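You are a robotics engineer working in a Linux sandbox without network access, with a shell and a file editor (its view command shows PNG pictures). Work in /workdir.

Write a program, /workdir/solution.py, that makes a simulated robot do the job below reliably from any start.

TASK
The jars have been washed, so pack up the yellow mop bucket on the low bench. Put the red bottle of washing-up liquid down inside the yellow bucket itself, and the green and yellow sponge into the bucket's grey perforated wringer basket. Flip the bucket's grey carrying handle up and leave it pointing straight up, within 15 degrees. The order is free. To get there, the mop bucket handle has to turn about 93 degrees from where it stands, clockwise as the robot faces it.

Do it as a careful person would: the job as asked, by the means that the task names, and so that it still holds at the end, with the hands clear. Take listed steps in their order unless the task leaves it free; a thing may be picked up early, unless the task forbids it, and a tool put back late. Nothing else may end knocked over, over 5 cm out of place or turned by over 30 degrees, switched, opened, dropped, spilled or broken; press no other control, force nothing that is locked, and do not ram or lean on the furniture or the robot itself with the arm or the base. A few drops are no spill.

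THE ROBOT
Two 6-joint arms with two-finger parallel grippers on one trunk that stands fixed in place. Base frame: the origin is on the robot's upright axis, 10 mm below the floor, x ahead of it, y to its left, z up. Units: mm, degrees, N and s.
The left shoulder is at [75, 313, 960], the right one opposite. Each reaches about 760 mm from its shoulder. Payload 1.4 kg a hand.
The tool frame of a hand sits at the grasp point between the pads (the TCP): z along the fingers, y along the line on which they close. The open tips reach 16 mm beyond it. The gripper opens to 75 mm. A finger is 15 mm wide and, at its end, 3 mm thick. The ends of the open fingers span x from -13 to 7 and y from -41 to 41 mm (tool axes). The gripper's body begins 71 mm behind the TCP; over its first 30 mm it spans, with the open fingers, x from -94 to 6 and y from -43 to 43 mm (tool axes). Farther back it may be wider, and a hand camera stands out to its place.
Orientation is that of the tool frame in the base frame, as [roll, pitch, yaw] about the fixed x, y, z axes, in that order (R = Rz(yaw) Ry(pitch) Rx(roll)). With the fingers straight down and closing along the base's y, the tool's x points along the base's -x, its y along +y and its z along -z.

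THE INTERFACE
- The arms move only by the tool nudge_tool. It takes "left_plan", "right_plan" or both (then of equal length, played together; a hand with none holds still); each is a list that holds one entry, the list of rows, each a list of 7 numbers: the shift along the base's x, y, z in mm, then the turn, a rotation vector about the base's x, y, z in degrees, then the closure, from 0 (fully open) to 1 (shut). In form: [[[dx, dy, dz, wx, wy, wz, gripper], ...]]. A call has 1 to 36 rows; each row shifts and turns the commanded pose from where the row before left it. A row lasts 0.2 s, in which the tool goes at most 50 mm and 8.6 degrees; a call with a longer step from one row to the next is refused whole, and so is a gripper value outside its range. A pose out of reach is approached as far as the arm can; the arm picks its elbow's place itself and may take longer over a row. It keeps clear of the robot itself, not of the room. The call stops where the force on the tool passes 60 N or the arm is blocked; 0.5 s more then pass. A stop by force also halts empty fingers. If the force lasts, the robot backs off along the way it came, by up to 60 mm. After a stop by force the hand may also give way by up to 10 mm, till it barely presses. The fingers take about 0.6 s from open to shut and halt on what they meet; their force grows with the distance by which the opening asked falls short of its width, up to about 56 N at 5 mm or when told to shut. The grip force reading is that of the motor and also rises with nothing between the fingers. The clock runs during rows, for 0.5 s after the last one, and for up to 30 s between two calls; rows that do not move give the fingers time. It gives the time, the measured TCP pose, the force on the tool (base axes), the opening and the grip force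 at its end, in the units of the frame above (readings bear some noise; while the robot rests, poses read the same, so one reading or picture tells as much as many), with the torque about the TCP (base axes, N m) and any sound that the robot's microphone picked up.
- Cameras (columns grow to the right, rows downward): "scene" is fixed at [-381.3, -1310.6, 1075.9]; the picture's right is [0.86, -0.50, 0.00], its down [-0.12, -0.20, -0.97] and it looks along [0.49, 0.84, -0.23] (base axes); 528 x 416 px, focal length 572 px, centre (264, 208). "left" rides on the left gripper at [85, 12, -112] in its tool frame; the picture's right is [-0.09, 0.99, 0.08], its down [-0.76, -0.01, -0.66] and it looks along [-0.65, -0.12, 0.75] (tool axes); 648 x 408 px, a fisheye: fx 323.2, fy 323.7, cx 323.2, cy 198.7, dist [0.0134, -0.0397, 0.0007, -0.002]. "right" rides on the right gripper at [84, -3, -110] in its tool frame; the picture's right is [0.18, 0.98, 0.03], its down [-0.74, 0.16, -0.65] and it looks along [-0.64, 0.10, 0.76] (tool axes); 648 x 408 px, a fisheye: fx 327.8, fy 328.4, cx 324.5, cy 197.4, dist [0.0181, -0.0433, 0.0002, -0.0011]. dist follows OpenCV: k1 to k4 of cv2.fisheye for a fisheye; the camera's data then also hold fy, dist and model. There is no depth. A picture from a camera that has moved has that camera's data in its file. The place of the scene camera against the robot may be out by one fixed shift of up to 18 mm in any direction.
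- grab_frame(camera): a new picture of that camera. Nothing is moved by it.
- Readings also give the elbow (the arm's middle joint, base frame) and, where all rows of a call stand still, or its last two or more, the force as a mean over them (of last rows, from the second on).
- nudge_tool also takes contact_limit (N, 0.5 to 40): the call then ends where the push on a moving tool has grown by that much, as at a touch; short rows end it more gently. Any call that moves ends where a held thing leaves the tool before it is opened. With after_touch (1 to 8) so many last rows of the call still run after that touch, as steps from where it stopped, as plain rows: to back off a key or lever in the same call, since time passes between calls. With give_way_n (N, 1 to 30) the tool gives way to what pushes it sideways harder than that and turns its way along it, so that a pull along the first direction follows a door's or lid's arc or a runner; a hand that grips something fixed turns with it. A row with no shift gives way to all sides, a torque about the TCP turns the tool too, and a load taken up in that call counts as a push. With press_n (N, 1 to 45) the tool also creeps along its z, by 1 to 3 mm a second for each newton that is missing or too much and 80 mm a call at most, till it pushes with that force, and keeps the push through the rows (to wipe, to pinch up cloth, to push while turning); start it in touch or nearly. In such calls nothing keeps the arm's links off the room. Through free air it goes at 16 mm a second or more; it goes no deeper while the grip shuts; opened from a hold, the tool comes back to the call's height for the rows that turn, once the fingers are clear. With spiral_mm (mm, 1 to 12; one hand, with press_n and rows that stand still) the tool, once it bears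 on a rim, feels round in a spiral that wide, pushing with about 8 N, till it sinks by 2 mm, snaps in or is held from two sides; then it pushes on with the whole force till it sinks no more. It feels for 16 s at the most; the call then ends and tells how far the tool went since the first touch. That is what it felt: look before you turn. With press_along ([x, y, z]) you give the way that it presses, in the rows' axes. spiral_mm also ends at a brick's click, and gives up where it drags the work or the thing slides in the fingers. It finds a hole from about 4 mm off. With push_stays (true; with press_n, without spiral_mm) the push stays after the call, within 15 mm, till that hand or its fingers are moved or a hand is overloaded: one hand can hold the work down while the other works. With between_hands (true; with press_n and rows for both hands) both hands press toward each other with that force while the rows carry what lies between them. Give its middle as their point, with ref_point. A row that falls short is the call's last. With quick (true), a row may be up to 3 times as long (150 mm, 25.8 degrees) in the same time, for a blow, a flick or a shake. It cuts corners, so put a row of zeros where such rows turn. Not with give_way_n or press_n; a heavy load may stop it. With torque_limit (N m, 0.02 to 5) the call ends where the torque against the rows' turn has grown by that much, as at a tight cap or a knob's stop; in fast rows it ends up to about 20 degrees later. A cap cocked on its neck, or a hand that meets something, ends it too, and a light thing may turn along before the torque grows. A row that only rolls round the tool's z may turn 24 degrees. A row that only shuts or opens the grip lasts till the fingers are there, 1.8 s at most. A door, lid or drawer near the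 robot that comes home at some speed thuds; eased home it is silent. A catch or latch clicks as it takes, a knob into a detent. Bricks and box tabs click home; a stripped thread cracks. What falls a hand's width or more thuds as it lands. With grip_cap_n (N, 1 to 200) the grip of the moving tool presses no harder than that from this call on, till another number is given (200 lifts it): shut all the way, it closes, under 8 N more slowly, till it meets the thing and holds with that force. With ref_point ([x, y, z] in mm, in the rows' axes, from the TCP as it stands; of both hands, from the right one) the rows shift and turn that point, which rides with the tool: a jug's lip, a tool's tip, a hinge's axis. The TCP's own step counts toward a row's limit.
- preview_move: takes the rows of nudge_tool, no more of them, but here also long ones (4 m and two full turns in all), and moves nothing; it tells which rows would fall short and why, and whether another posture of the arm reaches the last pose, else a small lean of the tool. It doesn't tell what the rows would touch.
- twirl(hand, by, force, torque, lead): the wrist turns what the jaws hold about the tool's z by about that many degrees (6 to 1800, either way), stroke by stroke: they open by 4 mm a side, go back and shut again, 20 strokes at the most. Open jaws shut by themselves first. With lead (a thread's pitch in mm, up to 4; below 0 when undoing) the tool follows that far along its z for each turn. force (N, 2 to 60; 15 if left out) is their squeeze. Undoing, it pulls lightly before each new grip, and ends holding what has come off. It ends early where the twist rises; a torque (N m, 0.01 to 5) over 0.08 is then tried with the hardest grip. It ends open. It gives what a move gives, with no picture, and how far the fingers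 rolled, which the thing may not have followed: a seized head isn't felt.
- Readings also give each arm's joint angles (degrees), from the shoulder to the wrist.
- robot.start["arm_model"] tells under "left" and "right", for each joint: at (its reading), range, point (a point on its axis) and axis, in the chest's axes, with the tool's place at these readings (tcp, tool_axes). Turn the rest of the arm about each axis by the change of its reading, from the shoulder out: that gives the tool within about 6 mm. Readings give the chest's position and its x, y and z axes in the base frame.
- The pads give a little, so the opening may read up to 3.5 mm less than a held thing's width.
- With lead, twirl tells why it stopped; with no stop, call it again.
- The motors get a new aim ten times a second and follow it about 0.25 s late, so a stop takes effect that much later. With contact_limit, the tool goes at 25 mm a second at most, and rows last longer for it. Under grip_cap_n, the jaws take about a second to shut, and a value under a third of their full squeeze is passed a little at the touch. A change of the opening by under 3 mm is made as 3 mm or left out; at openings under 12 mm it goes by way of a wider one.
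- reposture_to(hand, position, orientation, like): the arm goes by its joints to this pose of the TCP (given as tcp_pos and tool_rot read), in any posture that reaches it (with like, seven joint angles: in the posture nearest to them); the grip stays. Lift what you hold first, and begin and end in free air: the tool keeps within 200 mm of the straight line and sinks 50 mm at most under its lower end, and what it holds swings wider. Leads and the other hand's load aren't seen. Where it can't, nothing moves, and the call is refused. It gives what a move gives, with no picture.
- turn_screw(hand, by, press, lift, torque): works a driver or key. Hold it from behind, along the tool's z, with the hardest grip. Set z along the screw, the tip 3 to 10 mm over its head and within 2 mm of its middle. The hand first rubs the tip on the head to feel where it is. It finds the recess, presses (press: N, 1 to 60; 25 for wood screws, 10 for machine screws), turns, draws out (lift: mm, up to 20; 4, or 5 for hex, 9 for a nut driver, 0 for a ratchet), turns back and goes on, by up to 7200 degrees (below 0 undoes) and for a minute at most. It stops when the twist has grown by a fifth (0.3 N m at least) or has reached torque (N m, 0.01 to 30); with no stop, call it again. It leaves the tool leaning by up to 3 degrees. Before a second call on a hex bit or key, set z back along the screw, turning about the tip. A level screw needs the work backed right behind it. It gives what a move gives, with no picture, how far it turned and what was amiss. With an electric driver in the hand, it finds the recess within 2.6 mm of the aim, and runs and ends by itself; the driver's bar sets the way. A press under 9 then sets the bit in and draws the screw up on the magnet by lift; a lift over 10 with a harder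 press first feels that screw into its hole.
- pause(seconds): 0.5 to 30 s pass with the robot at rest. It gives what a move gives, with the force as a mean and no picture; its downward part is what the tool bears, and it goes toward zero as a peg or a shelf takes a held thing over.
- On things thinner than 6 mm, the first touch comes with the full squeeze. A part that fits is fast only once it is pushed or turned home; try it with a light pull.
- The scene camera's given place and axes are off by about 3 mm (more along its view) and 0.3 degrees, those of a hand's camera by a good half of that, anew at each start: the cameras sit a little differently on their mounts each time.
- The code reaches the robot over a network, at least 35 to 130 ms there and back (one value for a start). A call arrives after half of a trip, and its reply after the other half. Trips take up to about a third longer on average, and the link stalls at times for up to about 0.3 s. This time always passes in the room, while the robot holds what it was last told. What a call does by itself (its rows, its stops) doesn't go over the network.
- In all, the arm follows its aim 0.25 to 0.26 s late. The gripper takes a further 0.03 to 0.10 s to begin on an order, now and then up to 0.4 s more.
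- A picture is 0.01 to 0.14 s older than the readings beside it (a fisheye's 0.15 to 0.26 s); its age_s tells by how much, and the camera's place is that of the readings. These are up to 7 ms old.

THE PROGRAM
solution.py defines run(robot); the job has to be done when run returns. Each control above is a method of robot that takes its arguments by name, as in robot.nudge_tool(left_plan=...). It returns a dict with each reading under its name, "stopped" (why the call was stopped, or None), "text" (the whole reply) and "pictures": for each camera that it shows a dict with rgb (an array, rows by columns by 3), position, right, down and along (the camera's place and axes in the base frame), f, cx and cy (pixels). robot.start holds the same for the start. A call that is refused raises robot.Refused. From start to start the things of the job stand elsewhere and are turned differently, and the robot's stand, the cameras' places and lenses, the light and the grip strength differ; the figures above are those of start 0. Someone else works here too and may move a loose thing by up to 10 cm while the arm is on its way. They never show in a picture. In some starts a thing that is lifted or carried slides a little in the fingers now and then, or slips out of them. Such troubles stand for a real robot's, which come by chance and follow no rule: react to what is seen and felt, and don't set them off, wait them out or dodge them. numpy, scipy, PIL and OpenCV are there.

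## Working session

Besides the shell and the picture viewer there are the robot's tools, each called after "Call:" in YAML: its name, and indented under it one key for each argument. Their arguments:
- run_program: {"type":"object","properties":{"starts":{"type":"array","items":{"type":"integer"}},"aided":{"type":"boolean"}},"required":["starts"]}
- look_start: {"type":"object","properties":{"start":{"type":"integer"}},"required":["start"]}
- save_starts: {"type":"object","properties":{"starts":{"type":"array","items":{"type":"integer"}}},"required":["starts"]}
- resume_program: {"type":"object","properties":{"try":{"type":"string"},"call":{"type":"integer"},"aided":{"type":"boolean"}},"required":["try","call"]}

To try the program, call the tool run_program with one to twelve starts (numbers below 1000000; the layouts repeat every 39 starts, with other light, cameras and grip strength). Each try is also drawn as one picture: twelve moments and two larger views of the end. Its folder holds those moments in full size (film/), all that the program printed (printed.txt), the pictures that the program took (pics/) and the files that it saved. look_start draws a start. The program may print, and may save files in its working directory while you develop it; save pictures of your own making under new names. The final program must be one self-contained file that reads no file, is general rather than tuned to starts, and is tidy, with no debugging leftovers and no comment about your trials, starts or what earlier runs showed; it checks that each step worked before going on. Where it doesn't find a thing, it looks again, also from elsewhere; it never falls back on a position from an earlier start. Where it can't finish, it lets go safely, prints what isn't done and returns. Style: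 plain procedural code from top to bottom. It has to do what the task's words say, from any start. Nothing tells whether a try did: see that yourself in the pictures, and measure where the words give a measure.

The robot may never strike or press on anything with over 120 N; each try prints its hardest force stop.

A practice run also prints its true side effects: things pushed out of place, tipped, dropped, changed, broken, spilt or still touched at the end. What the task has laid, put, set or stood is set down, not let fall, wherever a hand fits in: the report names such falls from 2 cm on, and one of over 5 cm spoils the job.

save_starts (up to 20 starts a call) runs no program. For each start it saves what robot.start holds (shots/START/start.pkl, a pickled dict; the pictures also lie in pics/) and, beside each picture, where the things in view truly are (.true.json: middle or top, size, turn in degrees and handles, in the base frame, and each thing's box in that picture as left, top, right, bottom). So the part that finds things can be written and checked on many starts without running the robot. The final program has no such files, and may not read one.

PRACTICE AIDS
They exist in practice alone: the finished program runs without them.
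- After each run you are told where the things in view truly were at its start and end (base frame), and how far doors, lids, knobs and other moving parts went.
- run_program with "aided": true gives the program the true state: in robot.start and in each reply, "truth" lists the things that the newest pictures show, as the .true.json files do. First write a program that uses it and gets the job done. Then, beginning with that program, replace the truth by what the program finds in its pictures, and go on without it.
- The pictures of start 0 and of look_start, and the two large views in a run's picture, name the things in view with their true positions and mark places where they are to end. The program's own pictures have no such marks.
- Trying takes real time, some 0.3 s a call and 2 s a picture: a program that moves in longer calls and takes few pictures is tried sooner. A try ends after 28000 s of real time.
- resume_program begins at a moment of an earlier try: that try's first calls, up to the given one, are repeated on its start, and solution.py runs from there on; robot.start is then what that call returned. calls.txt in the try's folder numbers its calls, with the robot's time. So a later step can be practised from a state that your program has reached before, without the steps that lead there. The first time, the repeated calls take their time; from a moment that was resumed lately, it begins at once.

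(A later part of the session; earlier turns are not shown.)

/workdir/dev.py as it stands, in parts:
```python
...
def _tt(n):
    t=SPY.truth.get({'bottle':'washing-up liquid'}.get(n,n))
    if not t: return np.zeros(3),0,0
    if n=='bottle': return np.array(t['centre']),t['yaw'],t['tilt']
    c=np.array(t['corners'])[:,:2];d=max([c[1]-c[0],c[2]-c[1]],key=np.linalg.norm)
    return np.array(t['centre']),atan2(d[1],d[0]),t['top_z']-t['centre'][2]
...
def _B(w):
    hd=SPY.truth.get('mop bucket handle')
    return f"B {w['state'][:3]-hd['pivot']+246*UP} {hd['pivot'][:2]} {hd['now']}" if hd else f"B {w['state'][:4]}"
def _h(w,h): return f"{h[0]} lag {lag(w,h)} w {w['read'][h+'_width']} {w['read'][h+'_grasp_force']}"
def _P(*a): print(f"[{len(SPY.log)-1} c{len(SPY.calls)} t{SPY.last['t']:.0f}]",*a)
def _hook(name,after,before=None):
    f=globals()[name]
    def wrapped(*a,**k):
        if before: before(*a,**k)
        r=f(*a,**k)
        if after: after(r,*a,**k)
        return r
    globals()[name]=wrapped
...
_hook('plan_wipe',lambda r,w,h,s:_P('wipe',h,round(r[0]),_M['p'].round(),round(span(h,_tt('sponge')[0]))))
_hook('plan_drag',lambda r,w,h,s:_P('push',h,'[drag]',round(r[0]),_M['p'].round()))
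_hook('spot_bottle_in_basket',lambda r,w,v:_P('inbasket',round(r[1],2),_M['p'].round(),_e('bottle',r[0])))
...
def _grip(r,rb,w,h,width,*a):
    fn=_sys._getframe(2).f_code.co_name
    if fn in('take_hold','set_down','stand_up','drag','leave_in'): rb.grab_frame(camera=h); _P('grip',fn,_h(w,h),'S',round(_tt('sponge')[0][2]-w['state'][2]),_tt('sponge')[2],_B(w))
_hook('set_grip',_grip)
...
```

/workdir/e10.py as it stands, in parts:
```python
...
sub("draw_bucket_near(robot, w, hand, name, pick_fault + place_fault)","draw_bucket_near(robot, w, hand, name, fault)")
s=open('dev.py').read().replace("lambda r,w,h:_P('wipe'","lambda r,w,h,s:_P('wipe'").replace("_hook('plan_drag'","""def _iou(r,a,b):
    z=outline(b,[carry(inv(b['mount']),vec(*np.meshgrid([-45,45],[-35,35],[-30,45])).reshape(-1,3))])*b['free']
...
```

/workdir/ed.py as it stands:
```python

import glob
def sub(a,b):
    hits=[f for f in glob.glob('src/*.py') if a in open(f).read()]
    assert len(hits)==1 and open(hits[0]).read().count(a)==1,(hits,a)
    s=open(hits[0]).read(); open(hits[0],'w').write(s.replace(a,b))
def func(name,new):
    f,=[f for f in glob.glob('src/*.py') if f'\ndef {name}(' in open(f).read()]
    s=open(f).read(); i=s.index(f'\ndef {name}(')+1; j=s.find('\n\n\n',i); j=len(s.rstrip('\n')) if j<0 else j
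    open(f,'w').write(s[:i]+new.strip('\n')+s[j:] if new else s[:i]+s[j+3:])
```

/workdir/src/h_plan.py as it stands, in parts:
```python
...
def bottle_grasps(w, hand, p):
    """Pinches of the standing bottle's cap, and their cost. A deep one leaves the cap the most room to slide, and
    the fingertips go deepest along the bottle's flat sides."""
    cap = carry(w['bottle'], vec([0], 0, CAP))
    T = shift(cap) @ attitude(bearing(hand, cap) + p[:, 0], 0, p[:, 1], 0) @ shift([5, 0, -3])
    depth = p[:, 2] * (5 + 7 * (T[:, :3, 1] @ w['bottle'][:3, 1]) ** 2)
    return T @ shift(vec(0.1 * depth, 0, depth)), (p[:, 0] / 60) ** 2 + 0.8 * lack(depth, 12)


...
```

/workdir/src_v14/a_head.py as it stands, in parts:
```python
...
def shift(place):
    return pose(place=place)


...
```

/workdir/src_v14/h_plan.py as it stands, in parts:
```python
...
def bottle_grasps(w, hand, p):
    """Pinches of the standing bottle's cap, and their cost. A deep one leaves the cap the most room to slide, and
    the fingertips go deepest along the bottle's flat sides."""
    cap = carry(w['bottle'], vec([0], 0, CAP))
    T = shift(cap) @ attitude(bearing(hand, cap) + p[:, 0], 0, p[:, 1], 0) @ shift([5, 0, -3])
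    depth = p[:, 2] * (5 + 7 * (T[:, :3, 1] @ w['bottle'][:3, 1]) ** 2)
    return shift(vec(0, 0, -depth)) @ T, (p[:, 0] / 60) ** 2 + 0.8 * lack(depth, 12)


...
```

View /workdir/v_cmp.png

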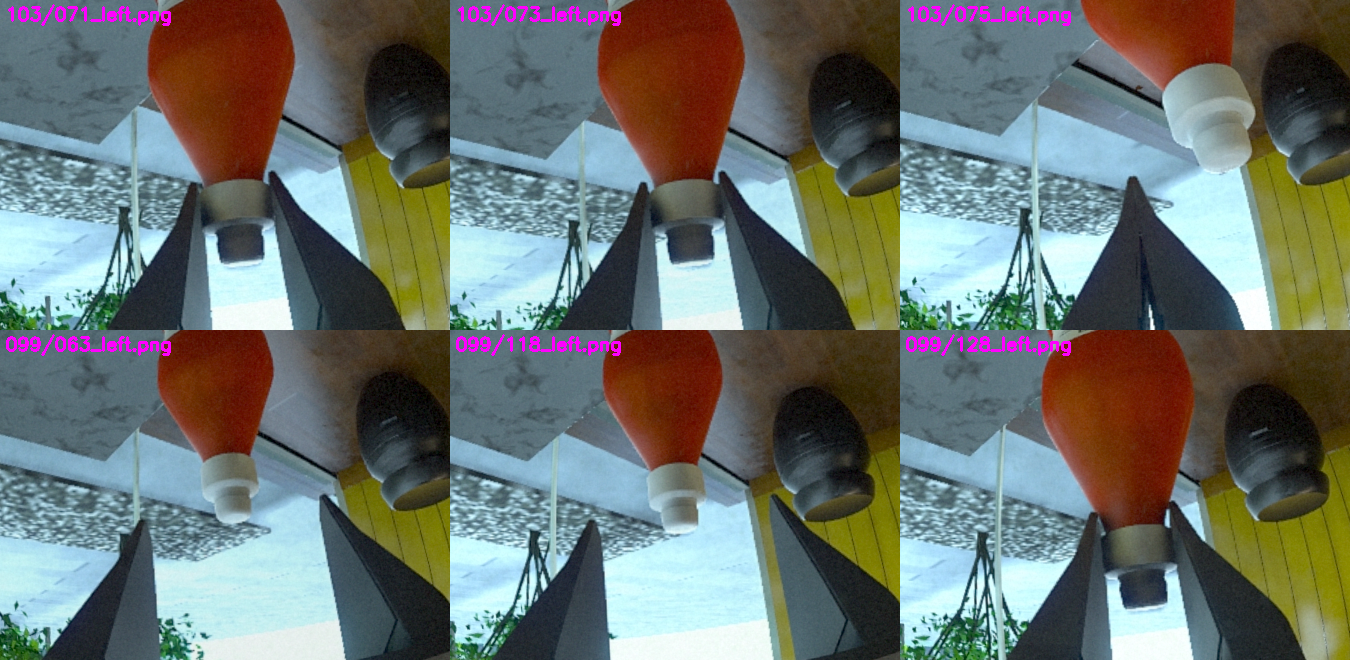

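```bash
cd /workdir && export OMP_NUM_THREADS=1 OPENBLAS_NUM_THREADS=1 && python3 - <<'EOF'
from ed import *
sub("    return shift(vec(0, 0, -depth)) @ T, (p[:, 0] / 60) ** 2","    return T @ shift(vec(0.1 * depth, 0, depth)), (p[:, 0] / 60) ** 2")
s=open('dev.py').read()
i=s.index('def _iou');j=s.index("_hook('plan_drag'")
s=s[:i]+s[j:]
s=s.replace("if fn in('take_hold','set_down','stand_up','drag'): rb.grab_frame(camera=h); _P('grip',fn,_h(w,h),_B(w))","if fn in('take_hold','set_down','stand_up','drag','leave_in'): rb.grab_frame(camera=h); _P('grip',fn,_h(w,h),'S',round(_tt('sponge')[0][2]-w['state'][2]),_tt('sponge')[2],_B(w))")
open('dev.py','w').write(s)
EOF
cat > solution.py <<'EOF'
import numpy as np
np.set_printoptions(precision=0,suppress=True,linewidth=200)
def run(robot):
    rd=dict(robot.start);D=np.array([-.013,-.088,1])
    def show(tag):
        T=[]
        for c in ('right','left'):
            r=robot.grab_frame(camera=c);T+=[t for t in r.get('truth',[]) if t['name']=='sponge']
        print(tag,rd['right_tcp_pos'],rd['right_width'],rd['right_grasp_force'],rd['stopped'],T and (T[0]['centre'],T[0]['top_z']))
    def mv(h,wd):
        n=max(1,int(abs(h)/7));rd.update(robot.nudge_tool(right_plan=[[[*(D*h/n).tolist(),0,0,0,1-wd/75]]*n]));show((h,wd))
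    rd.update(robot.reposture_to(hand='left',position=[400,190,900],orientation=[180,0,150]))
    mv(27,74)
    for i in range(3):
        mv(0,49)
        if rd['right_grasp_force']<.8: break
        mv(-40,49);mv(0,74);mv(42,74)
    mv(0,74);mv(70,74)
EOF
```

```text
(no output)
```

Call:
resume_program:
  try: "099_start7921"
  call: 201
  aided: true

```text
start 7921: the program ran to its end; ended at 439 s after 25 calls; force stops 0; side effects: none; picture: runs/104_start7921/film.png
truly, at the start (base frame, mm): washing-up liquid middle [400.0, 406.0, 492.0], turned 160.0 degrees; sponge middle [395.0, -232.0, 396.0]; mop bucket top [464.0, 56.0, 536.0], turned 170.0 degrees; mop bucket handle middle [543.0, 136.0, 621.0], turned to 93.0 degrees (shut 93.0, open -93.0)
truly, at the end (base frame, mm): washing-up liquid middle [642.0, 41.0, 496.0], turned 90.0 degrees; sponge middle [463.0, 66.0, 553.0]; mop bucket top [459.0, 66.0, 536.0], turned 170.0 degrees; mop bucket handle middle [539.0, 145.0, 621.0], turned to 93.0 degrees (shut 93.0, open -93.0); mop bucket middle [523.0, 54.0, 524.0], turned 170.0 degrees
truly, parts that move: mop bucket handle turns from 93 (shut) to -93 (open) degrees: 93 at the start, 93 to 93 on the way, 93 at the end
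(27, 74) [419.5, 40.5, 611.8] 73.9 0.1 None ([448.0, 61.0, 577.0], 602.0)
(0, 49) [420.0, 40.1, 611.9] 49.0 1.3 None ([448.0, 57.0, 568.0], 598.0)
(-40, 49) [429.4, 48.2, 587.3] 49.0 1.5 None ([465.0, 69.0, 553.0], 570.0)
(0, 74) [428.0, 47.4, 583.8] 73.9 0.0 None ([466.0, 67.0, 557.0], 577.0)
(42, 74) [421.4, 41.4, 613.5] 73.9 0.1 None ([463.0, 66.0, 553.0], 568.0)
(0, 49) [421.1, 41.0, 613.9] 49.0 0.1 None ([463.0, 66.0, 553.0], 568.0)
(0, 74) [421.4, 41.2, 615.2] 73.9 0.1 None ([463.0, 66.0, 553.0], 568.0)
(70, 74) [422.2, 37.7, 684.5] 73.9 0.1 None ([463.0, 66.0, 553.0], 568.0)
```

```bash
cd /workdir && export OMP_NUM_THREADS=1 OPENBLAS_NUM_THREADS=1 && cat src/*.py > solution.py && cat t110.py && timeout 570 python3 t110.py out2.txt > /dev/null; wc -l out2.txt; cut -c1-110 out2.txt
```

```text
from t104 import *
import lib
def one(s):
    w=world(s);h='left'
    if w['bottle'] is None: return f'{s} no bottle'
    T,a,b=plan_grasp(w,h,'bottle');d=0
    if b>2:
        heading = bearing(h, w['state'][:3]);heading += np.clip((w['state'][3] - heading + 90) % 180 - 90, -35, 35)
        way, best = -vec(cos(heading), sin(heading), 0), (min(a+b - 1.5, 9), 0,T,a,b)
        for dist in [30, 50, 70, 90, 115]:
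            if dist < 30 * best[0]:
                r=plan_grasp(dict(w, state=w['state'] + np.r_[dist * way, np.zeros(25)]), h, 'bottle')
                best = min(best, (sum(r[1:]) + dist / 30, dist,*r),key=lambda e:e[0])
        _,d,T,a,b=best
    H=inv(T)@w['bottle'];dep=CAP-carry(inv(H),np.array([[-5,0,3.]]))[0,2]
    hd=(atan2(-T[1,0],-T[0,0])-bearing(h,T[:3,3])+180)%360-180
    if d: w['state']=w['state']+np.r_[d*way,np.zeros(25)]
    w.update(held=H,holding=(h,'bottle'),read={'left_width':30,'left_joint angles':[90]*7})
    q=reachable(w,h,shift(40*UP)@T);w[h]=dict(goal=q,aim=arm_shape(h,q)[0],lead=np.zeros(6),trim=np.zeros(6),weight=0)
    rows=[];lib.send=lambda r,w,h,aims:rows.append(f"{len(aims)} g{min(25,(gaps(w,carry(aims@H@shift(-20*UP),thing_balls('bottle')[0]))[0]-thing_balls('bottle')[1]).min()):.0f}")
    pw,pf=plan_place(w,h,'bottle');P=bucket_pose(w['state'])@pw[-1]
    try: travel(None,w,h,reachable(w,h,P))
    except RuntimeError: rows=[-1]
    return f"{s} rows{rows[0]} turn{turn_between(T,P)[2]:.0f} d{d} f{a:.1f}/{b:.1f} dep{dep:.0f} hd{hd:.0f} sl{atan2(-H[0,2],-H[2,2]):.0f}"
if __name__=='__main__':
    open(sys.argv[1],'w').write('\n'.join(Pool(2).map(one,range(39)))+'\n')
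39 out2.txt
0 rows85 g20 turn12 d115 f0.0/0.7 dep4 hd-33 sl39
1 rows63 g16 turn23 d90 f0.0/0.0 dep4 hd-15 sl35
2 rows56 g23 turn6 d0 f0.0/0.0 dep5 hd-11 sl30
3 rows52 g9 turn-6 d0 f0.0/0.1 dep5 hd26 sl34
4 rows78 g10 turn-50 d30 f0.0/0.0 dep6 hd25 sl35
5 rows92 g2 turn25 d90 f0.0/0.3 dep5 hd-40 sl36
6 rows56 g19 turn17 d0 f0.0/0.0 dep10 hd-43 sl36
7 rows53 g25 turn1 d0 f0.0/0.0 dep11 hd-90 sl9
8 rows56 g19 turn3 d0 f0.0/0.0 dep10 hd-24 sl36
9 rows55 g24 turn2 d0 f0.0/0.0 dep10 hd-21 sl37
10 rows81 g3 turn7 d50 f0.0/0.0 dep5 hd-13 sl36
11 rows73 g9 turn53 d0 f0.0/0.2 dep4 hd-84 sl37
12 rows75 g5 turn-67 d30 f0.0/0.0 dep4 hd50 sl36
13 rows54 g24 turn28 d0 f0.0/0.0 dep9 hd-38 sl37
14 rows66 g9 turn39 d50 f0.0/0.0 dep4 hd-41 sl36
15 rows48 g24 turn-5 d0 f0.0/0.0 dep11 hd-82 sl9
16 rows48 g9 turn26 d0 f0.0/0.0 dep5 hd-14 sl30
17 rows80 g9 turn26 d70 f0.0/0.0 dep6 hd-42 sl33
18 rows50 g25 turn10 d0 f0.0/0.0 dep12 hd-26 sl8
19 rows49 g22 turn-18 d0 f0.0/0.0 dep12 hd-77 sl8
20 rows50 g23 turn35 d0 f0.0/0.0 dep9 hd-53 sl37
21 rows56 g23 turn26 d0 f0.0/0.0 dep11 hd30 sl8
22 rows78 g24 turn-157 d0 f0.0/0.0 dep11 hd63 sl9
23 rows58 g22 turn-12 d0 f0.0/0.0 dep10 hd2 sl36
24 rows57 g17 turn-30 d0 f0.0/0.0 dep10 hd28 sl37
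25 rows79 g6 turn65 d30 f0.0/0.2 dep5 hd-75 sl35
26 rows51 g25 turn-36 d0 f0.0/0.0 dep9 hd1 sl36
27 rows56 g19 turn-31 d0 f0.0/0.0 dep10 hd-60 sl37
28 rows71 g22 turn98 d0 f0.0/0.0 dep9 hd-10 sl10
29 rows49 g18 turn-18 d70 f0.0/0.0 dep3 hd-41 sl29
30 rows51 g11 turn-13 d70 f0.0/0.0 dep2 hd-45 sl29
31 rows54 g18 turn23 d0 f0.0/0.0 dep10 hd-31 sl37
32 rows53 g23 turn6 d0 f0.0/0.0 dep10 hd-24 sl37
33 rows51 g18 turn-29 d0 f0.0/0.0 dep5 hd-0 sl25
34 rows80 g22 turn-29 d0 f0.0/0.0 dep7 hd15 sl27
35 rows79 g16 turn-9 d0 f0.0/0.0 dep4 hd6 sl30
36 rows61 g19 turn56 d0 f0.0/0.7 dep6 hd-31 sl35
37 rows58 g19 turn-9 d0 f0.0/0.0 dep10 hd-61 sl37
38 rows56 g19 turn-16 d0 f0.0/0.0 dep10 hd7 sl36
```

```bash
cd /workdir && cat src/*.py > /tmp/b.py && cmp /tmp/b.py solution.py && echo same && wc -l solution.py && awk 'length>120' src/*.py | head; grep -n -i -E "open\(|imwrite|pickle|truth|debug|start [0-9]|trial|savez|np\.save" solution.py | head; python -c "import ast;ast.parse(open('solution.py').read())"; python -m pyflakes solution.py 2>&1 | head
```

```text
same
1753 solution.py
534:        trial = np.clip(crowd + step, low, high)
535:        trial_costs = cost(trial)
536:        better = trial_costs < costs
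537:        crowd[better], costs[better] = trial[better], trial_costs[better]
python3.13: No module named pyflakes
```

Call:
run_program:
  starts: [7932,7933,7934,7935,7936,7937,7938,7939,7940,7941,7942,7943]

```text
start 7932: the program ran to its end; ended at 276 s after 132 calls; force stops 0; side effects: none; picture: runs/105_start7932/film.png
truly, at the start (base frame, mm): washing-up liquid middle [528.0, 198.0, 495.0], turned 59.0 degrees; mop bucket top [442.0, -30.0, 387.0], turned -8.0 degrees; sponge middle [451.0, -242.0, 399.0]; mop bucket top [595.0, -52.0, 540.0], turned -8.0 degrees; mop bucket handle middle [517.0, -135.0, 624.0], turned to 93.0 degrees (shut 93.0, open -93.0); jar lid middle [553.0, -550.0, 800.0], turned -46.0 degrees
truly, at the end (base frame, mm): washing-up liquid middle [426.0, -29.0, 499.0], turned 54.0 degrees; sponge middle [587.0, -51.0, 556.0]; mop bucket handle middle [529.0, -44.0, 721.0], turned to 1.0 degrees (shut 93.0, open -93.0); jar lid middle [553.0, -550.0, 800.0], turned -46.0 degrees
truly, parts that move: mop bucket handle turns from 93 (shut) to -93 (open) degrees: 93 at the start, 1 to 93 on the way, 1 at the end
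Done: the bucket is packed and its handle is up.

start 7933: the program ran to its end; ended at 317 s after 142 calls; force stops 0; side effects: none; picture: runs/105_start7933/film.png
truly, at the start (base frame, mm): washing-up liquid middle [494.0, 365.0, 486.0], turned -77.0 degrees; mop bucket top [586.0, 99.0, 377.0], turned -169.0 degrees; sponge middle [441.0, -146.0, 390.0]; mop bucket top [434.0, 70.0, 530.0], turned -169.0 degrees; mop bucket handle middle [480.0, 173.0, 614.0], turned to 93.0 degrees (shut 93.0, open -93.0); mop bucket middle [498.0, 82.0, 518.0], turned -169.0 degrees
truly, at the end (base frame, mm): washing-up liquid middle [605.0, 111.0, 490.0], turned -68.0 degrees; sponge middle [432.0, 73.0, 547.0]; mop bucket top [432.0, 66.0, 530.0], turned -169.0 degrees; mop bucket handle middle [495.0, 81.0, 712.0], turned to 1.4 degrees (shut 93.0, open -93.0); jar lid middle [503.0, -590.0, 790.0], turned -86.0 degrees
truly, parts that move: mop bucket handle turns from 93 (shut) to -93 (open) degrees: 93 at the start, 1.4 to 93 on the way, 1.4 at the end
Done: the bucket is packed and its handle is up.

start 7934: the program ran to its end; ended at 484 s after 205 calls; force stops 0; side effects: none; picture: runs/105_start7934/film.png
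truly, at the start (base frame, mm): washing-up liquid middle [536.0, 434.0, 501.0], turned -146.0 degrees; sponge middle [433.0, -164.0, 404.0]; mop bucket top [514.0, 123.0, 545.0], turned -172.0 degrees; mop bucket handle middle [566.0, 224.0, 629.0], turned to 93.0 degrees (shut 93.0, open -93.0)
truly, at the end (base frame, mm): washing-up liquid middle [692.0, 109.0, 505.0], turned -122.0 degrees; sponge middle [505.0, 134.0, 561.0]; mop bucket top [508.0, 127.0, 545.0], turned 180.0 degrees; mop bucket handle middle [572.0, 128.0, 727.0], turned to 0.4 degrees (shut 93.0, open -93.0)
truly, parts that move: mop bucket handle turns from 93 (shut) to -93 (open) degrees: 93 at the start, 0.4 to 93 on the way, 0.4 at the end
Done: the bucket is packed and its handle is up.

start 7935: the program ran to its end; ended at 289 s after 138 calls; force stops 0; side effects: none; picture: runs/105_start7935/film.png
truly, at the start (base frame, mm): washing-up liquid middle [450.0, 424.0, 503.0], turned 2.0 degrees; mop bucket top [466.0, 171.0, 395.0], turned -87.0 degrees; sponge middle [421.0, -188.0, 407.0]; mop bucket top [475.0, 16.0, 548.0], turned -87.0 degrees; mop bucket handle middle [379.0, 76.0, 632.0], turned to 93.0 degrees (shut 93.0, open -93.0)
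truly, at the end (base frame, mm): washing-up liquid middle [451.0, 187.0, 507.0], turned 13.0 degrees; sponge middle [482.0, 12.0, 564.0]; mop bucket top [477.0, 15.0, 548.0], turned -87.0 degrees; mop bucket handle middle [474.0, 79.0, 730.0], turned to -0.7 degrees (shut 93.0, open -93.0); jar lid middle [604.0, -450.0, 808.0], turned -51.0 degrees
truly, parts that move: mop bucket handle turns from 93 (shut) to -93 (open) degrees: 93 at the start, -0.7 to 93 on the way, -0.7 at the end
Done: the bucket is packed and its handle is up.

start 7936: the program ran to its end; ended at 337 s after 150 calls; force stops 0; side effects: none; picture: runs/105_start7936/film.png
truly, at the start (base frame, mm): washing-up liquid middle [551.0, 301.0, 492.0], turned -80.0 degrees; mop bucket top [475.0, 44.0, 383.0], turned -6.0 degrees; sponge middle [501.0, -204.0, 395.0]; mop bucket top [630.0, 29.0, 536.0], turned -6.0 degrees; mop bucket handle middle [556.0, -57.0, 620.0], turned to 93.0 degrees (shut 93.0, open -93.0)
truly, at the end (base frame, mm): washing-up liquid middle [459.0, 65.0, 496.0], turned -103.0 degrees; sponge middle [631.0, 35.0, 552.0]; mop bucket top [628.0, 32.0, 536.0], turned -5.0 degrees; mop bucket handle middle [564.0, 37.0, 718.0], turned to 0.5 degrees (shut 93.0, open -93.0)
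truly, parts that move: mop bucket handle turns from 93 (shut) to -93 (open) degrees: 93 at the start, 0.5 to 93 on the way, 0.5 at the end
Done: the bucket is packed and its handle is up.

start 7937: the program ran to its end; ended at 460 s after 202 calls; force stops 0; side effects: none; picture: runs/105_start7937/film.png
truly, at the start (base frame, mm): washing-up liquid middle [529.0, 232.0, 487.0], turned -93.0 degrees; sponge middle [412.0, -291.0, 391.0]; mop bucket top [634.0, -14.0, 532.0], turned -12.0 degrees; mop bucket handle middle [552.0, -91.0, 616.0], turned to 93.0 degrees (shut 93.0, open -93.0)
truly, at the end (base frame, mm): washing-up liquid middle [462.0, 18.0, 491.0], turned -60.0 degrees; sponge middle [616.0, 0.0, 548.0]; mop bucket top [616.0, -4.0, 532.0], turned -5.0 degrees; mop bucket handle middle [552.0, 1.0, 714.0], turned to 0.1 degrees (shut 93.0, open -93.0); jar lid middle [502.0, -590.0, 792.0], turned -64.0 degrees
truly, parts that move: mop bucket handle turns from 93 (shut) to -93 (open) degrees: 93 at the start, 0.1 to 93 on the way, 0.1 at the end
Done: the bucket is packed and its handle is up.

start 7938: the program ran to its end; ended at 627 s after 239 calls; force stops 0; side effects: none; picture: runs/105_start7938/film.png
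truly, at the start (base frame, mm): washing-up liquid middle [397.0, 407.0, 499.0], turned 66.0 degrees; mop bucket top [431.0, 176.0, 390.0], turned -16.0 degrees; sponge middle [558.0, -80.0, 403.0]; mop bucket top [580.0, 133.0, 543.0], turned -16.0 degrees; mop bucket handle middle [492.0, 62.0, 628.0], turned to 93.0 degrees (shut 93.0, open -93.0); mop bucket middle [518.0, 151.0, 531.0], turned -16.0 degrees
truly, at the end (base frame, mm): washing-up liquid middle [406.0, 141.0, 503.0], turned 95.0 degrees; sponge middle [571.0, 137.0, 560.0]; mop bucket top [576.0, 134.0, 543.0], turned -8.0 degrees; mop bucket handle middle [512.0, 143.0, 725.0], turned to -0.4 degrees (shut 93.0, open -93.0); jar lid middle [528.0, -506.0, 803.0], turned -107.0 degrees
truly, parts that move: mop bucket handle turns from 93 (shut) to -93 (open) degrees: 93 at the start, -0.4 to 93 on the way, -0.4 at the end
Done: the bucket is packed and its handle is up.

start 7939: the program ran to its end; ended at 423 s after 183 calls; force stops 0; side effects: sponge was let fall 3 cm into its place; picture: runs/105_start7939/film.png
truly, at the start (base frame, mm): washing-up liquid middle [397.0, 354.0, 500.0], turned -86.0 degrees; sponge middle [483.0, -240.0, 404.0]; mop bucket top [660.0, 116.0, 544.0], turned 0.0 degrees; mop bucket handle middle [595.0, 24.0, 629.0], turned to 93.0 degrees (shut 93.0, open -93.0)
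truly, at the end (base frame, mm): washing-up liquid middle [486.0, 128.0, 504.0], turned 121.0 degrees; mop bucket top [500.0, 117.0, 391.0], turned -6.0 degrees; sponge middle [660.0, 103.0, 561.0]; mop bucket top [654.0, 101.0, 544.0], turned -6.0 degrees; mop bucket handle middle [589.0, 107.0, 726.0], turned to 0.6 degrees (shut 93.0, open -93.0); jar lid middle [570.0, -493.0, 804.0], turned -48.0 degrees
truly, parts that move: mop bucket handle turns from 93 (shut) to -93 (open) degrees: 93 at the start, 0.6 to 93 on the way, 0.6 at the end
Mishap: stopped in row 23 (left hand): the held thing left the tool; the commanded pose is now the measured one
Done: the bucket is packed and its handle is up.

start 7940: the program ran to its end; ended at 429 s after 177 calls; force stops 0; side effects: none; picture: runs/105_start7940/film.png
truly, at the start (base frame, mm): washing-up liquid middle [440.0, 278.0, 489.0], turned -169.0 degrees; sponge middle [398.0, -251.0, 393.0]; mop bucket top [609.0, -19.0, 534.0], turned 1.0 degrees; mop bucket handle middle [546.0, -112.0, 618.0], turned to 93.0 degrees (shut 93.0, open -93.0); jar lid middle [541.0, -500.0, 794.0], turned -98.0 degrees
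truly, at the end (base frame, mm): washing-up liquid middle [441.0, 1.0, 493.0], turned -170.0 degrees; sponge middle [602.0, -17.0, 550.0]; mop bucket handle middle [542.0, -12.0, 716.0], turned to 0.9 degrees (shut 93.0, open -93.0); jar lid middle [541.0, -500.0, 794.0], turned -98.0 degrees
truly, parts that move: mop bucket handle turns from 93 (shut) to -93 (open) degrees: 93 at the start, 0.9 to 93 on the way, 0.9 at the end
Done: the bucket is packed and its handle is up.

start 7941: the program ran to its end; ended at 272 s after 130 calls; force stops 0; side effects: none; picture: runs/105_start7941/film.png
truly, at the start (base frame, mm): washing-up liquid middle [442.0, 182.0, 487.0], turned 29.0 degrees; mop bucket top [409.0, -84.0, 378.0], turned -4.0 degrees; sponge middle [355.0, -306.0, 391.0]; mop bucket top [564.0, -94.0, 531.0], turned -4.0 degrees; mop bucket handle middle [493.0, -183.0, 616.0], turned to 93.0 degrees (shut 93.0, open -93.0); jar lid middle [511.0, -600.0, 791.0], turned -115.0 degrees
truly, at the end (base frame, mm): washing-up liquid middle [408.0, -83.0, 491.0], turned 6.0 degrees; sponge middle [558.0, -93.0, 548.0]; mop bucket handle middle [498.0, -92.0, 713.0], turned to 3.4 degrees (shut 93.0, open -93.0); jar lid middle [511.0, -600.0, 791.0], turned -115.0 degrees
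truly, parts that move: mop bucket handle turns from 93 (shut) to -93 (open) degrees: 93 at the start, 3.4 to 93 on the way, 3.4 at the end
Done: the bucket is packed and its handle is up.

start 7942: the program ran to its end; ended at 439 s after 184 calls; force stops 0; side effects: none; picture: runs/105_start7942/film.png
truly, at the start (base frame, mm): washing-up liquid middle [399.0, 415.0, 497.0], turned 13.0 degrees; sponge middle [508.0, -142.0, 401.0]; mop bucket top [472.0, 115.0, 541.0], turned -165.0 degrees; mop bucket handle middle [510.0, 222.0, 626.0], turned to 93.0 degrees (shut 93.0, open -93.0)
truly, at the end (base frame, mm): washing-up liquid middle [657.0, 135.0, 501.0], turned 69.0 degrees; sponge middle [483.0, 118.0, 558.0]; mop bucket top [476.0, 124.0, 541.0], turned -166.0 degrees; mop bucket handle middle [539.0, 139.0, 723.0], turned to 0.3 degrees (shut 93.0, open -93.0); jar lid middle [616.0, -448.0, 801.0], turned -89.0 degrees
truly, parts that move: mop bucket handle turns from 93 (shut) to -93 (open) degrees: 93 at the start, 0.3 to 93 on the way, 0.3 at the end
Done: the bucket is packed and its handle is up.

start 7943: the program ran to its end; ended at 366 s after 160 calls; force stops 0; side effects: none; picture: runs/105_start7943/film.png
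truly, at the start (base frame, mm): washing-up liquid middle [463.0, 415.0, 496.0], turned 7.0 degrees; mop bucket top [412.0, 141.0, 387.0], turned -4.0 degrees; sponge middle [513.0, -199.0, 399.0]; mop bucket top [567.0, 130.0, 540.0], turned -4.0 degrees; mop bucket handle middle [496.0, 42.0, 624.0], turned to 93.0 degrees (shut 93.0, open -93.0); mop bucket middle [502.0, 135.0, 528.0], turned -4.0 degrees
truly, at the end (base frame, mm): washing-up liquid middle [408.0, 134.0, 500.0], turned 0.0 degrees; sponge middle [573.0, 127.0, 556.0]; mop bucket top [571.0, 129.0, 540.0], turned -5.0 degrees; mop bucket handle middle [506.0, 132.0, 722.0], turned to 1.1 degrees (shut 93.0, open -93.0); jar lid middle [584.0, -486.0, 800.0], turned -59.0 degrees
truly, parts that move: mop bucket handle turns from 93 (shut) to -93 (open) degrees: 93 at the start, 1.1 to 93 on the way, 1.1 at the end
Done: the bucket is packed and its handle is up.
```

View /workdir/runs/105_start7939/film.png

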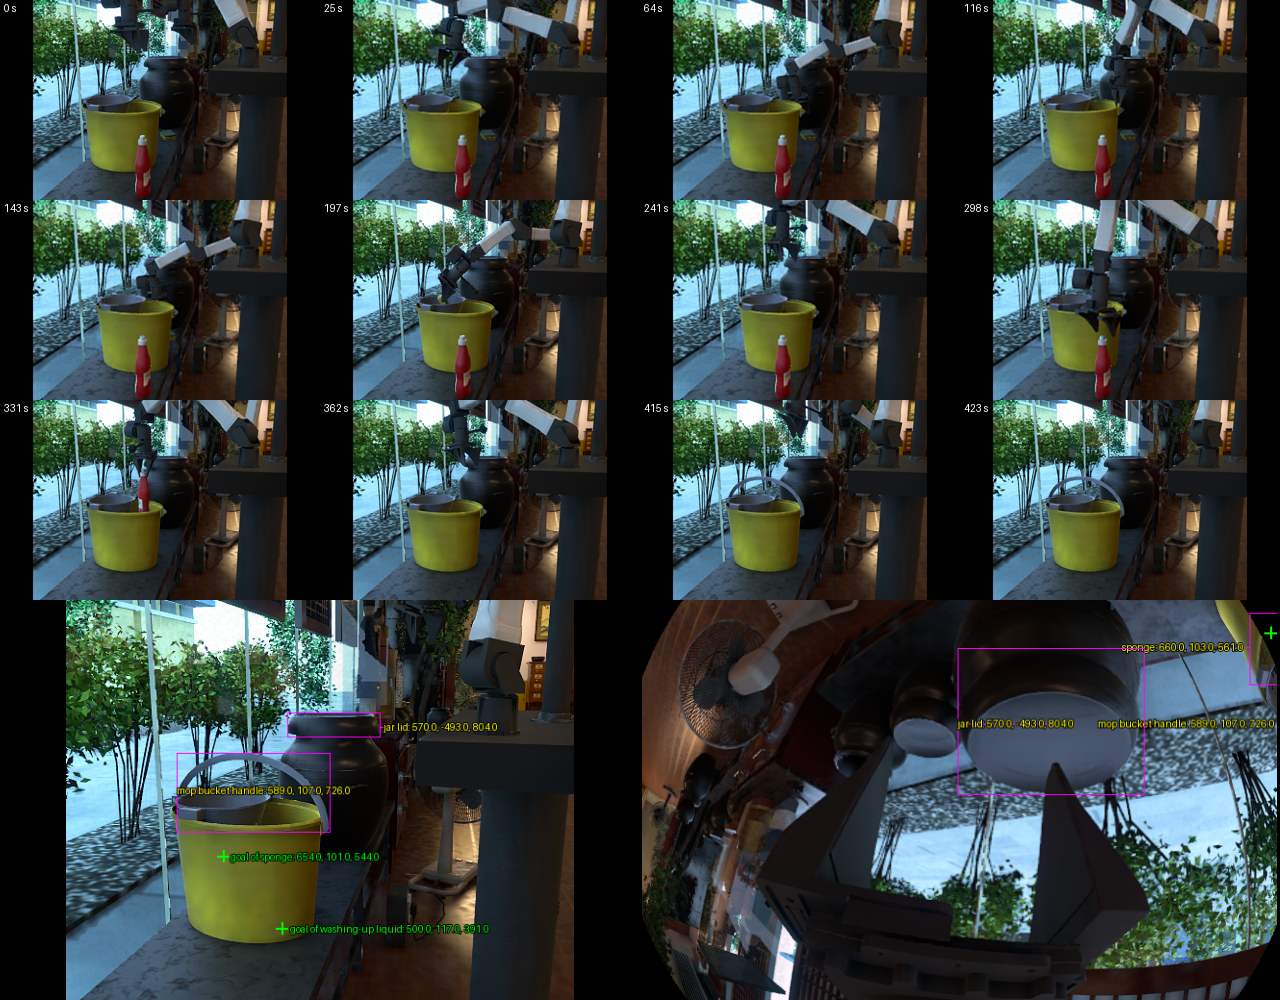

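```bash
cd /workdir && cp -r src src_v15 2>/dev/null; ls -d src_v15 src_v15/*; cat src/*.py | cmp - solution.py && echo same; for d in runs/105_*; do echo "$d: $(cat $d/printed.txt | tr '\n' '|' | cut -c1-220)"; done
```

```text
src_v15
src_v15/a_head.py
src_v15/b_cam.py
src_v15/c_bucket.py
src_v15/e_room.py
src_v15/f_things.py
src_v15/g_move.py
src_v15/h_plan.py
src_v15/i_steps.py
same
runs/105_start7932: Done: the bucket is packed and its handle is up.|
runs/105_start7933: Done: the bucket is packed and its handle is up.|
runs/105_start7934: Done: the bucket is packed and its handle is up.|
runs/105_start7935: Done: the bucket is packed and its handle is up.|
runs/105_start7936: Done: the bucket is packed and its handle is up.|
runs/105_start7937: Done: the bucket is packed and its handle is up.|
runs/105_start7938: Done: the bucket is packed and its handle is up.|
runs/105_start7939: Mishap: stopped in row 23 (left hand): the held thing left the tool; the commanded pose is now the measured one|Done: the bucket is packed and its handle is up.|
runs/105_start7940: Done: the bucket is packed and its handle is up.|
runs/105_start7941: Done: the bucket is packed and its handle is up.|
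runs/105_start7942: Done: the bucket is packed and its handle is up.|
runs/105_start7943: Done: the bucket is packed and its handle is up.|
```

```bash
cd /workdir && grep -n -i -E "left the tool|stopped" runs/105_start7939/calls.txt | cut -c1-260; sed -n 118,184p runs/105_start7939/calls.txt | cut -c1-130
```

```text
118 296.5 s nudge_tool
119 296.6 s grab_frame
120 297.8 s nudge_tool
121 298.8 s nudge_tool
122 299.8 s nudge_tool
123 302.4 s nudge_tool
124 304.0 s nudge_tool
125 306.2 s nudge_tool
126 307.2 s nudge_tool
127 307.3 s grab_frame
128 317.5 s nudge_tool
129 325.3 s nudge_tool
130 327.5 s nudge_tool
131 327.6 s grab_frame
132 327.7 s grab_frame
133 327.9 s grab_frame
134 328.0 s grab_frame
135 330.6 s nudge_tool
136 330.7 s grab_frame
137 330.8 s grab_frame
138 331.0 s grab_frame
139 334.2 s nudge_tool
140 335.4 s nudge_tool
141 336.3 s nudge_tool
142 337.3 s nudge_tool
143 338.3 s nudge_tool
144 338.4 s grab_frame
145 338.6 s grab_frame
146 338.7 s grab_frame
147 340.9 s nudge_tool
148 341.9 s nudge_tool
149 342.9 s nudge_tool
150 343.0 s grab_frame
151 343.1 s grab_frame
152 345.4 s nudge_tool
153 346.6 s nudge_tool
154 347.5 s nudge_tool
155 348.5 s nudge_tool
156 349.5 s nudge_tool
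157 352.1 s nudge_tool
158 356.8 s nudge_tool
159 360.5 s nudge_tool
160 361.5 s nudge_tool
161 361.6 s grab_frame
162 361.7 s grab_frame
163 361.9 s grab_frame
164 369.5 s nudge_tool
165 376.3 s nudge_tool
166 376.4 s grab_frame
167 377.6 s nudge_tool
168 383.5 s nudge_tool
169 383.6 s grab_frame
170 383.8 s grab_frame
171 385.6 s nudge_tool
172 393.4 s nudge_tool
173 401.2 s nudge_tool
174 404.1 s nudge_tool
175 408.3 s nudge_tool
176 413.2 s nudge_tool
177 414.4 s nudge_tool
178 414.5 s grab_frame
179 414.6 s grab_frame
180 414.8 s grab_frame
181 414.9 s grab_frame
182 416.0 s nudge_tool
183 422.6 s nudge_tool
```

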